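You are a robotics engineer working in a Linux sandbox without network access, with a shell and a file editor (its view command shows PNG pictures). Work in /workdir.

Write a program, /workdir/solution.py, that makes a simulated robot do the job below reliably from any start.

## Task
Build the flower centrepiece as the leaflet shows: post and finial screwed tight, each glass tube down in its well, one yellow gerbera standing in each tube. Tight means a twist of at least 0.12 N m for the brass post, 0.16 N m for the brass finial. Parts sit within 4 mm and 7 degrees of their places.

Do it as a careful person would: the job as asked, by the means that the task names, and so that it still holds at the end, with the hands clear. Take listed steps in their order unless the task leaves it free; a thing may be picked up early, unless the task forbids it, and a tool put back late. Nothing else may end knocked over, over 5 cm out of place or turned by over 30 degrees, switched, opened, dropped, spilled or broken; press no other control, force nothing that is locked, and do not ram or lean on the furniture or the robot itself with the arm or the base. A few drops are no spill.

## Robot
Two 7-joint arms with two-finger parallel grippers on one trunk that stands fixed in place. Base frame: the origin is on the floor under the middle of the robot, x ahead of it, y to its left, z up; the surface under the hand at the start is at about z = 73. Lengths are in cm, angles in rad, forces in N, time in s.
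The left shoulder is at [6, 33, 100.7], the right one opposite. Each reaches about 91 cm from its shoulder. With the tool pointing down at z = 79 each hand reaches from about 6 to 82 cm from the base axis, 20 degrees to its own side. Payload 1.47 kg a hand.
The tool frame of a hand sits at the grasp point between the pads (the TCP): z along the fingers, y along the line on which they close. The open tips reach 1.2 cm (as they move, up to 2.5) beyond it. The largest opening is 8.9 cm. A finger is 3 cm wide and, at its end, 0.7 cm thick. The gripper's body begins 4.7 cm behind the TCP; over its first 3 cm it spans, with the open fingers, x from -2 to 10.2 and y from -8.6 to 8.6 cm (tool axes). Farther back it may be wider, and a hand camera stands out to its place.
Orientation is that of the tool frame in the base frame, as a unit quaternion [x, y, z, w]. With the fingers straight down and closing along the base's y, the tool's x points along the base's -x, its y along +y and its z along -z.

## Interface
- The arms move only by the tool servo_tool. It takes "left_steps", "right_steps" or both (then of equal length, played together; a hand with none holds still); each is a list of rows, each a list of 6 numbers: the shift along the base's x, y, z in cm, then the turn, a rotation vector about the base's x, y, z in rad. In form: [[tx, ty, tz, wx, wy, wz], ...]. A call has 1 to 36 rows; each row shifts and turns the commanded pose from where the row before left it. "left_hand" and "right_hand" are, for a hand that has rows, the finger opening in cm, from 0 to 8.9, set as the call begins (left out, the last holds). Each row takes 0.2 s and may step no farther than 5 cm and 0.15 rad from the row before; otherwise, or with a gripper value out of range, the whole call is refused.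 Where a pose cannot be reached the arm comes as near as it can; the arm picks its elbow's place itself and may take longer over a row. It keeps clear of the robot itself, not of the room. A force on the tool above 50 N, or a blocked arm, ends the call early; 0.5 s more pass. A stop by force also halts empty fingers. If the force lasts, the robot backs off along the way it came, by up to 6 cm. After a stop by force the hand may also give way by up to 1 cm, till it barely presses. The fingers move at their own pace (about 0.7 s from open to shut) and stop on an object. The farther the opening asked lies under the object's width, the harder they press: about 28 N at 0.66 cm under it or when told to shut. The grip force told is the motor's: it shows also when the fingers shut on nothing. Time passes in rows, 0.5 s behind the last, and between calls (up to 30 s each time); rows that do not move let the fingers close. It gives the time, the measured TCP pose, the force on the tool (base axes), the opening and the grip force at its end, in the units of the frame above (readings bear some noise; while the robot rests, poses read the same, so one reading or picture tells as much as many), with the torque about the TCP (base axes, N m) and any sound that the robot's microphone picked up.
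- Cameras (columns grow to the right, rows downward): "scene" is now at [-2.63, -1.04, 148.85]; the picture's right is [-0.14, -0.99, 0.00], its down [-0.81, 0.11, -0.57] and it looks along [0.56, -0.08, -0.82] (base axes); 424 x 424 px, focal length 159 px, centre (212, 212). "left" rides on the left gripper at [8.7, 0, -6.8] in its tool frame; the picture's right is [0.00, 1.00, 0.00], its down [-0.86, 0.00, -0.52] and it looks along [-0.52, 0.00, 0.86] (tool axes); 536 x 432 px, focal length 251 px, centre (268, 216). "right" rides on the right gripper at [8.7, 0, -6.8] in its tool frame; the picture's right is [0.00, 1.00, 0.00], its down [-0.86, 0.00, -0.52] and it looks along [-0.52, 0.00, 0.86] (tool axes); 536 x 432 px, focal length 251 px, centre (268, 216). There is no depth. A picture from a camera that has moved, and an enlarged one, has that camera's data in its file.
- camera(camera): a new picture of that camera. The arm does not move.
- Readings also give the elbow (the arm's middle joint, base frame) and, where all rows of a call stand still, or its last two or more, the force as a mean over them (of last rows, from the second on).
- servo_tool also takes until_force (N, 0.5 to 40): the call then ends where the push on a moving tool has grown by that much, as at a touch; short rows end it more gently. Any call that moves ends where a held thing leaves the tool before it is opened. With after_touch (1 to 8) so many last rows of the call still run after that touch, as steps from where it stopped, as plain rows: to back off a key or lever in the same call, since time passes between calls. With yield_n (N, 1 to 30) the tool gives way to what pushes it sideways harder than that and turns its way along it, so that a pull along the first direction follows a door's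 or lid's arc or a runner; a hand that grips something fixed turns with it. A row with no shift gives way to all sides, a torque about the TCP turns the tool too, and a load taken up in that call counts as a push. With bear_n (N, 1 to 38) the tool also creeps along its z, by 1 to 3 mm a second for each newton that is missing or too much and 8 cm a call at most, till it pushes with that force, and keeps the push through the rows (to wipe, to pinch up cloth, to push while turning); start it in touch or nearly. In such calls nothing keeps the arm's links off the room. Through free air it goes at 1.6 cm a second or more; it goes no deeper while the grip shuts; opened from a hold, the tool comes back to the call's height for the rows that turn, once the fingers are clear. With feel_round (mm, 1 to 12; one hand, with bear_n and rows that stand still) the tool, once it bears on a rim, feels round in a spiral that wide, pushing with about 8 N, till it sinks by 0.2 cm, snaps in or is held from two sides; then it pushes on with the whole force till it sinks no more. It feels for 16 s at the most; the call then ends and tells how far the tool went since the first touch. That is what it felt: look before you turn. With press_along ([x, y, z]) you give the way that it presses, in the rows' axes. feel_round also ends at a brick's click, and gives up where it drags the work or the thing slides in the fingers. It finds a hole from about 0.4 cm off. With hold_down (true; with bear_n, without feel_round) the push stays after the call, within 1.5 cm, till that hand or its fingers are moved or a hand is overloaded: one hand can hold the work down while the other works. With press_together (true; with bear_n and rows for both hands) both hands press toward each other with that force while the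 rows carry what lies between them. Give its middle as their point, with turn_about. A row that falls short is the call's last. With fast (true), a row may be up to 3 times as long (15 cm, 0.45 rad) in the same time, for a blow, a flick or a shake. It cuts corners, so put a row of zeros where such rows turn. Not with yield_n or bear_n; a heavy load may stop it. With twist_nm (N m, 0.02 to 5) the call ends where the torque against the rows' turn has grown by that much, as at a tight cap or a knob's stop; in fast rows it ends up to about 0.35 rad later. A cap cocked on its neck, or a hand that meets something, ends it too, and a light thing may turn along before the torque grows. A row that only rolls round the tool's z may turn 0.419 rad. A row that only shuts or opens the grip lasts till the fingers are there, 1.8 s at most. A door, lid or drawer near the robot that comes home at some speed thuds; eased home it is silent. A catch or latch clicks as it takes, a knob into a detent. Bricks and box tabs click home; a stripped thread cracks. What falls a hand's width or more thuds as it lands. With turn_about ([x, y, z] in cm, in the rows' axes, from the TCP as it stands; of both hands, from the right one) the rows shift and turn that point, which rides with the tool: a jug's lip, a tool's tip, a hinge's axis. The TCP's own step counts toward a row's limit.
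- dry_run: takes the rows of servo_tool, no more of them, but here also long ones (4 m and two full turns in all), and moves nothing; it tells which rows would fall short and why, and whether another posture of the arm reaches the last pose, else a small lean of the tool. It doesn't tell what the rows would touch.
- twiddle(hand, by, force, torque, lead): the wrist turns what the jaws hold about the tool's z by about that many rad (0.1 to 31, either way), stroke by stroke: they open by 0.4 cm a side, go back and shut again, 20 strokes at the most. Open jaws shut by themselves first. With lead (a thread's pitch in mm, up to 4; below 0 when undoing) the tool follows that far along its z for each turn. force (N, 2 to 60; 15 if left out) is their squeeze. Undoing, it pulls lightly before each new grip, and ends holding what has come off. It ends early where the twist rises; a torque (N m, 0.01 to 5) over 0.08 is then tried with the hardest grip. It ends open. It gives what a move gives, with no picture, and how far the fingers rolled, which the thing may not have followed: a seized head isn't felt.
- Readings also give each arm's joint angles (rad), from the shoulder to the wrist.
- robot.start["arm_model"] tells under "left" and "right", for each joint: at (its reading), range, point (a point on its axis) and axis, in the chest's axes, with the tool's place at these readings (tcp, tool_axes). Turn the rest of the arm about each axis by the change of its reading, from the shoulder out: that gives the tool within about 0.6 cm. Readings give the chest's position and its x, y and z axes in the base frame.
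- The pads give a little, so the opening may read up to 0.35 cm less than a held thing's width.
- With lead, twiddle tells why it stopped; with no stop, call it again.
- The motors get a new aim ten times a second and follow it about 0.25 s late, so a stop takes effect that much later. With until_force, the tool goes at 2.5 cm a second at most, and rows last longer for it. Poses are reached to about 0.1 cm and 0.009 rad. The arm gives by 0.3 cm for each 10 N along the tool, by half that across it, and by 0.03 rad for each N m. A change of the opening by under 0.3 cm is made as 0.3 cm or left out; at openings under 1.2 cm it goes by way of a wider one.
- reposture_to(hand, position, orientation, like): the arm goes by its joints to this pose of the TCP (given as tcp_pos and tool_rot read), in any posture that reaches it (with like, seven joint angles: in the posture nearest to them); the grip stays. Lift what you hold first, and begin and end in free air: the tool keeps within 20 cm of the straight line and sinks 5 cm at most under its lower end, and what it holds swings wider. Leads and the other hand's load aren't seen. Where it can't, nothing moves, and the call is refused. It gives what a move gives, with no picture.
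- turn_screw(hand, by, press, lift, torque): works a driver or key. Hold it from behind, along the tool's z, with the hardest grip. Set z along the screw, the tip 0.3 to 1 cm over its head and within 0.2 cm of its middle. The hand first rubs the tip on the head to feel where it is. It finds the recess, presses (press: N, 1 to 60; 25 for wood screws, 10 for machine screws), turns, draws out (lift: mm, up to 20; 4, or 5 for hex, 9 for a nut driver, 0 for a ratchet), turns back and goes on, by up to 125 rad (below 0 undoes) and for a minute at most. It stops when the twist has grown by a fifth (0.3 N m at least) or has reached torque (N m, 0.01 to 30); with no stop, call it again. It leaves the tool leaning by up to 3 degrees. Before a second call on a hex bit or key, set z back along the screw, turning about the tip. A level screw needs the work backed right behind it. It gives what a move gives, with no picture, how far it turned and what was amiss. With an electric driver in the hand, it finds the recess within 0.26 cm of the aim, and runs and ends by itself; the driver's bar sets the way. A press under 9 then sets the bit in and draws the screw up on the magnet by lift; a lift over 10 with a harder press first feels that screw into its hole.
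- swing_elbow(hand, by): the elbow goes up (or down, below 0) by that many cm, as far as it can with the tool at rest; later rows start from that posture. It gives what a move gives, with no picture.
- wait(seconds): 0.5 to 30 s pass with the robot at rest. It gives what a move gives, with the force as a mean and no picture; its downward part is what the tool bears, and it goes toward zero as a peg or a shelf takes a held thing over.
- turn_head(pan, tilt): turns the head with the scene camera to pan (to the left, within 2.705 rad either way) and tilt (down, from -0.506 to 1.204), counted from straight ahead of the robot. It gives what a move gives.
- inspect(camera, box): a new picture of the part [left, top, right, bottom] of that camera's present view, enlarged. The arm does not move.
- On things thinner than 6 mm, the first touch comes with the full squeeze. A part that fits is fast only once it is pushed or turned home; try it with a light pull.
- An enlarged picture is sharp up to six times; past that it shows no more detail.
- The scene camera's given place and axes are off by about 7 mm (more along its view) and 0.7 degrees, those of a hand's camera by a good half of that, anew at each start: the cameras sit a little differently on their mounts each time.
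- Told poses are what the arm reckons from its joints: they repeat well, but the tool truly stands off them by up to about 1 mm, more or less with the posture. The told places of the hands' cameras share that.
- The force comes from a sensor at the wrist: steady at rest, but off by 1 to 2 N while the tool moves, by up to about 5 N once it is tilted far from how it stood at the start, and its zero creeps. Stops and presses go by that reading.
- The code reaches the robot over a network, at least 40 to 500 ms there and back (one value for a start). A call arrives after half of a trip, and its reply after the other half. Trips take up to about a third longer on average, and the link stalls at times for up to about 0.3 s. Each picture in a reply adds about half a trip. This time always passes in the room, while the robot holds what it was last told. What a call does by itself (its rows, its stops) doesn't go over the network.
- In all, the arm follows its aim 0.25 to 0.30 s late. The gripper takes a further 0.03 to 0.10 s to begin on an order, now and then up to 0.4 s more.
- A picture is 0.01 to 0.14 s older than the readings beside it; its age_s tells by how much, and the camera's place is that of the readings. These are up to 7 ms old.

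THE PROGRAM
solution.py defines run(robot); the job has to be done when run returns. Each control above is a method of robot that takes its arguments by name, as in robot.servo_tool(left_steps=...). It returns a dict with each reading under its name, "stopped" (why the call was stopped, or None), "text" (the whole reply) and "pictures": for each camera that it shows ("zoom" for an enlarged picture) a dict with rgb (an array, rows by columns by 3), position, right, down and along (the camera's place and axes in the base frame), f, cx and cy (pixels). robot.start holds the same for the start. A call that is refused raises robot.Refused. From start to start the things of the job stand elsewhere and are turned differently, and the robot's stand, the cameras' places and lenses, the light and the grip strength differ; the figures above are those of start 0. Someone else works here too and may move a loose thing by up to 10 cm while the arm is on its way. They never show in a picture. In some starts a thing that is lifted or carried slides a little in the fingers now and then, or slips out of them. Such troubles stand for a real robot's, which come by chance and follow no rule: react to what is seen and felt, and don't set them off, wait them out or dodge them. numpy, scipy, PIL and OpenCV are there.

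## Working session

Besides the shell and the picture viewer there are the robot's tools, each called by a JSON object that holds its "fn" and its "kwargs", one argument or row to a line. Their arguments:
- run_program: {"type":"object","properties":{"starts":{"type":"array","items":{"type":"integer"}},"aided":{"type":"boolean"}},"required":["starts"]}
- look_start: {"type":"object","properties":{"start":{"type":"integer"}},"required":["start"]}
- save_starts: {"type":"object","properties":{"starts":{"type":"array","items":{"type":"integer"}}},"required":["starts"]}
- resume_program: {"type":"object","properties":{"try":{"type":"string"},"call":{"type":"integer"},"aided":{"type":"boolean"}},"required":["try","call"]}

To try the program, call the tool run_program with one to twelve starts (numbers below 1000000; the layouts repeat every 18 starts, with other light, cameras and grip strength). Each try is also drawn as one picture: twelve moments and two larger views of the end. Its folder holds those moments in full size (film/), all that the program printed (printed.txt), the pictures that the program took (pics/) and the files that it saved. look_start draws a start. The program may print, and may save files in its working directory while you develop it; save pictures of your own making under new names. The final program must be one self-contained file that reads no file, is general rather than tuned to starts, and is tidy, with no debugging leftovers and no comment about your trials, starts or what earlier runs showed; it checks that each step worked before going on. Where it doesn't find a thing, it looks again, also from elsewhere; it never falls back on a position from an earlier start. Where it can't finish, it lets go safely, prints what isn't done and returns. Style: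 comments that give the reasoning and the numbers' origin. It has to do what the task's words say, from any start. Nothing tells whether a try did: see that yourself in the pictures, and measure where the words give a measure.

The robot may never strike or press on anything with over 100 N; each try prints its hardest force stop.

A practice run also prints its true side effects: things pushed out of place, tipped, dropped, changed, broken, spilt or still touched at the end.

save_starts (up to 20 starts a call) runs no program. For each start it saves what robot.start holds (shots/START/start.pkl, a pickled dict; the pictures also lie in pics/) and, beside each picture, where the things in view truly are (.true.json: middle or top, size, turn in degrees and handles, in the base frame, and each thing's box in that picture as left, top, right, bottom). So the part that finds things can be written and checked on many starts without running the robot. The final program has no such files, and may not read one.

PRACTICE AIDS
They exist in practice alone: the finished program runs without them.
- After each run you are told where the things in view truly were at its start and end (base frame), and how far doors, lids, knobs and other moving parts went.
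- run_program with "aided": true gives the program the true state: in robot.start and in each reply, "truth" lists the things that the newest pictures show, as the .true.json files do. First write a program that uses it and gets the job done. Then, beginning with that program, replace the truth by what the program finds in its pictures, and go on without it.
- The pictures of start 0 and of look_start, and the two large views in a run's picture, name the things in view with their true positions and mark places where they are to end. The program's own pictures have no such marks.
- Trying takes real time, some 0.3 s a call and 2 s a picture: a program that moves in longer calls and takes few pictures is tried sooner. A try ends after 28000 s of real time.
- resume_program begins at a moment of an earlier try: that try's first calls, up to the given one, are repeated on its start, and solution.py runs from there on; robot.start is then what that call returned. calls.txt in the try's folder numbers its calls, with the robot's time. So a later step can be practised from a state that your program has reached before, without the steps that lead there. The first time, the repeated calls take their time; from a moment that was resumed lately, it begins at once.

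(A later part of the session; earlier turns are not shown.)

```bash
cd /workdir && for s in 96 5131; do ls -t runs/074_start$s/pics | grep png | sort -n | tail -14 | tr '\n' ' '; echo; ls runs/074_start$s/film; done; grep -n "def last_look" -A45 solution.py
```

```text
647_zoom.png 649_zoom.png 661_zoom.png 663_zoom.png 668_zoom.png 670_zoom.png 674_zoom.png 679_zoom.png 692_zoom.png 694_zoom.png 705_zoom.png 707_zoom.png 712_zoom.png 715_zoom.png 
00_0s.png
01_23s.png
02_60s.png
03_83s.png
04_110s.png
05_185s.png
06_230s.png
07_419s.png
08_621s.png
09_764s.png
10_1054s.png
11_1163s.png
813_zoom.png 815_zoom.png 825_zoom.png 827_zoom.png 833_zoom.png 835_zoom.png 839_zoom.png 844_zoom.png 855_zoom.png 857_zoom.png 870_zoom.png 872_zoom.png 877_zoom.png 881_zoom.png 
00_0s.png
01_36s.png
02_85s.png
03_128s.png
04_206s.png
05_288s.png
06_524s.png
07_780s.png
08_960s.png
09_1124s.png
10_1388s.png
11_1552s.png
2329:    def last_look(self):
2330-        foot = self.scene.foot
2331-        self.home(self.left)
2332-        view = self.look(self.right, at_height(foot.base, WELL_BOTTOM + HEAD_AT), 11.0)
2333-        if not all(has_flower(foot.tube(well), [view]) for well in range(5)):
2334-            raise Setback("a tube has no flower standing in it")
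2335-        self.checked = True
2336-
2337-    def clear_hands(self):
2338-        """Put back what the hands hold and move them out of the way."""
2339-        for arm in (self.left, self.right):
2340-            arm.rest()
2341-            arm.rebase()
2342-            if arm.load and arm.holds():
2343-                try:
2344-                    self.set_down(arm, [(0.0, arm.load.taken_at, None)])
2345-                except Setback:  # it slipped on the way, or its old place is out of reach
2346-                    if arm.holds():
2347-                        self.set_down(arm, self.resting_places(arm, arm.load))
2348-            arm.load = None
2349-            self.home(arm)
2350-
2351-    def to_do(self):
2352-        """The names and the methods of the steps that are left, in the leaflet's order."""
2353-        scene = self.scene
2354-        steps = [(scene.stacked < 1, "post on the foot", self.put_post),
2355-                 (scene.fast < 1, "post tight", self.tighten_post),
2356-                 (scene.stacked < 2, "holder on the post", self.put_holder),
2357-                 (scene.stacked < 3, "finial on the post", self.put_finial),
2358-                 (scene.fast < 3, "finial tight", self.tighten_finial)]
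2359-        steps += [(len(scene.tubes) < count, f"tube {count}", self.put_tube) for count in range(1, 6)]
2360-        steps += [(len(scene.flowers) < count, f"flower {count}", self.put_flower) for count in range(1, 6)]
2361-        steps += [(not self.checked, "last look", self.last_look)]
2362-        return [(name, step) for left, name, step in steps if left]
2363-
2364-    def build(self):
2365-        in_a_row = setbacks = 0
2366-        while self.to_do() and in_a_row < ATTEMPTS and setbacks < MOST_SETBACKS:
2367-            try:
2368-                if not self.surveyed:
2369-                    self.clear_hands()
2370-                    self.survey()
2371-                    self.surveyed = True
2372-                _, step = self.to_do()[0]
2373-                step()
2374-                in_a_row = 0
```

```bash
cd /workdir && python3 - <<'E'
from PIL import Image, ImageDraw
import glob,os,re
S=[96,97,98,99,5131,5132,5133,5134,5135,5136,5137]
W=400
M=Image.new('RGB',(4*W,3*W))
for i,s in enumerate(S):
    fs=sorted(glob.glob(f'runs/074_start{s}/pics/*_zoom.png'),key=lambda f:int(os.path.basename(f).split('_')[0]))
    im=Image.open(fs[-1]).convert('RGB'); im.thumbnail((W,W))
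    ImageDraw.Draw(im).text((4,4),str(s),fill=(255,0,0))
    M.paste(im,((i%4)*W,(i//4)*W))
M.save('view/end074.png')
E
```

```text
(no output)
```

View /workdir/view/end074.png

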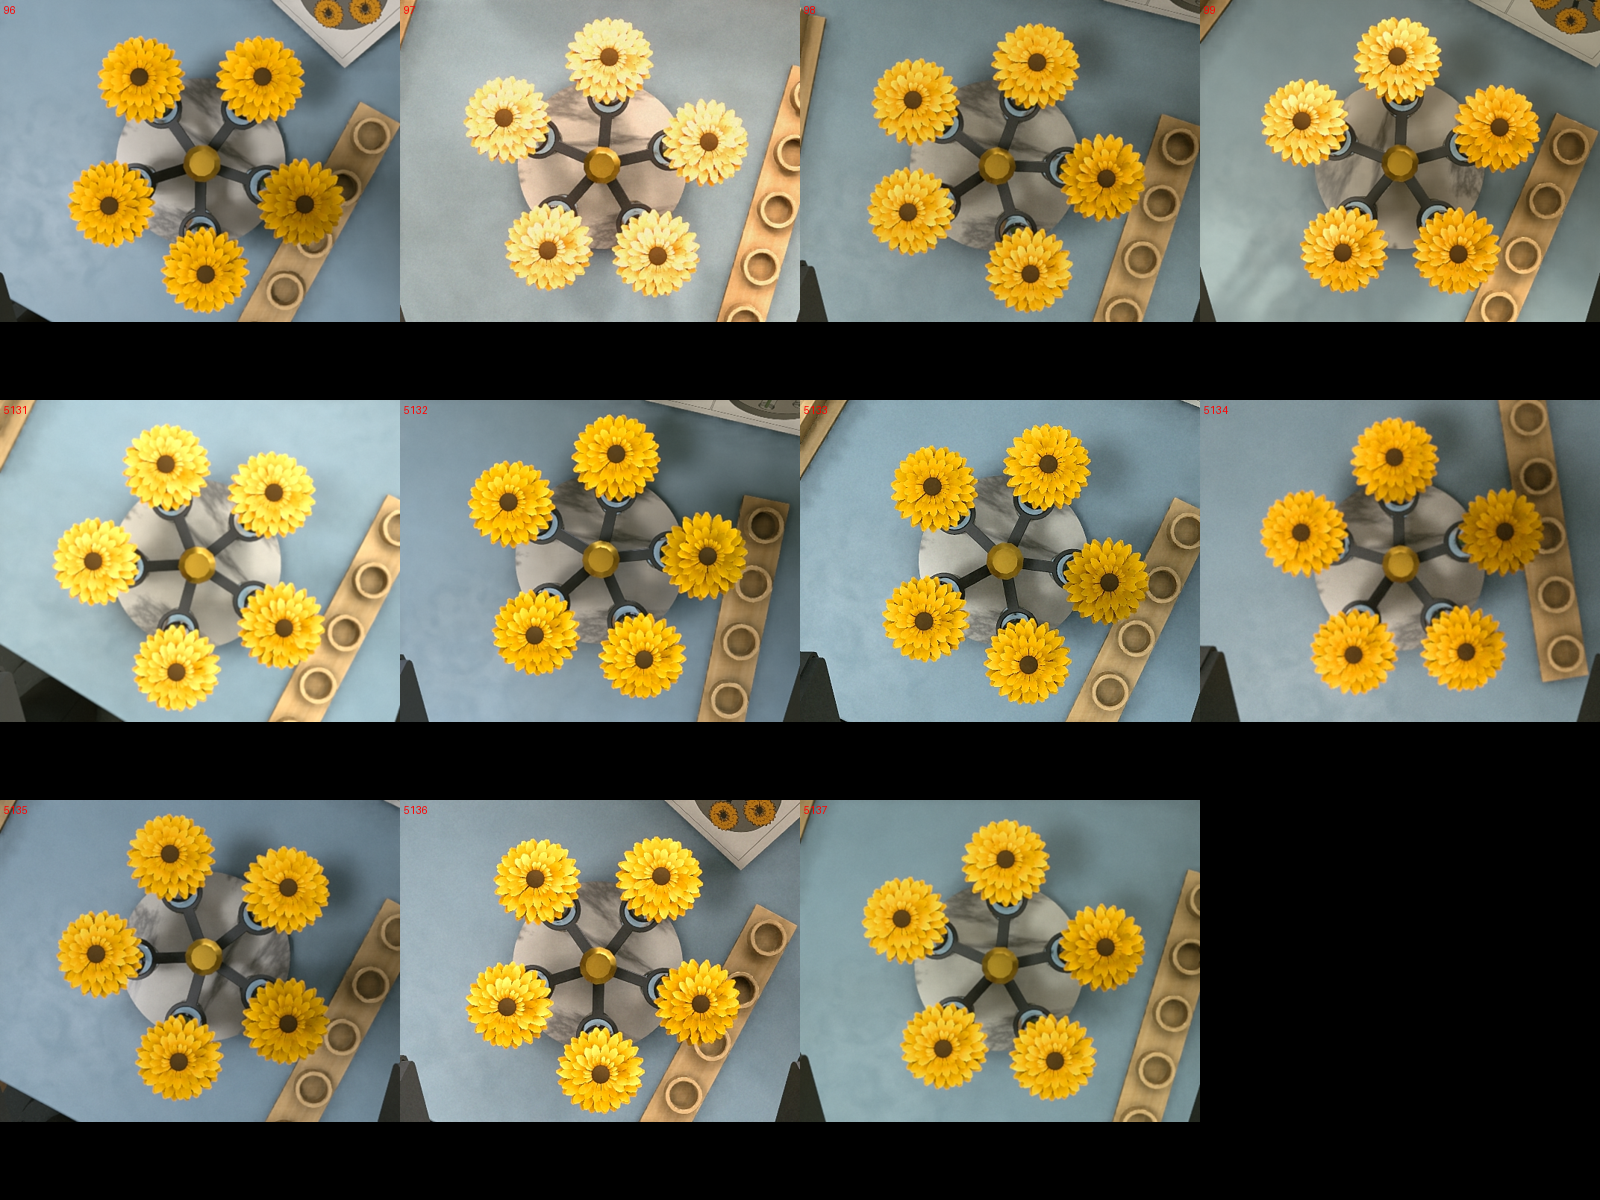

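```bash
cd /workdir && for d in runs/073_*; do echo "$d: $(cat $d/printed.txt | tr '\n' ' ')"; cmp $d/solution.py solution.py; done; cmp solution.py final_v2.py && echo delivered
```

```text
runs/073_start118: The centrepiece is built. 
runs/073_start119: The centrepiece is built. 
runs/073_start120: The centrepiece is built. 
runs/073_start121: The centrepiece is built. 
runs/073_start122: The centrepiece is built. 
runs/073_start123: The centrepiece is built. 
runs/073_start124: The centrepiece is built. 
runs/073_start125: The centrepiece is built. 
runs/073_start126: Setback: the fingers did not close on the holder. The centrepiece is built. 
runs/073_start127: The centrepiece is built. 
runs/073_start128: The centrepiece is built. 
runs/073_start129: The centrepiece is built. 
delivered
```

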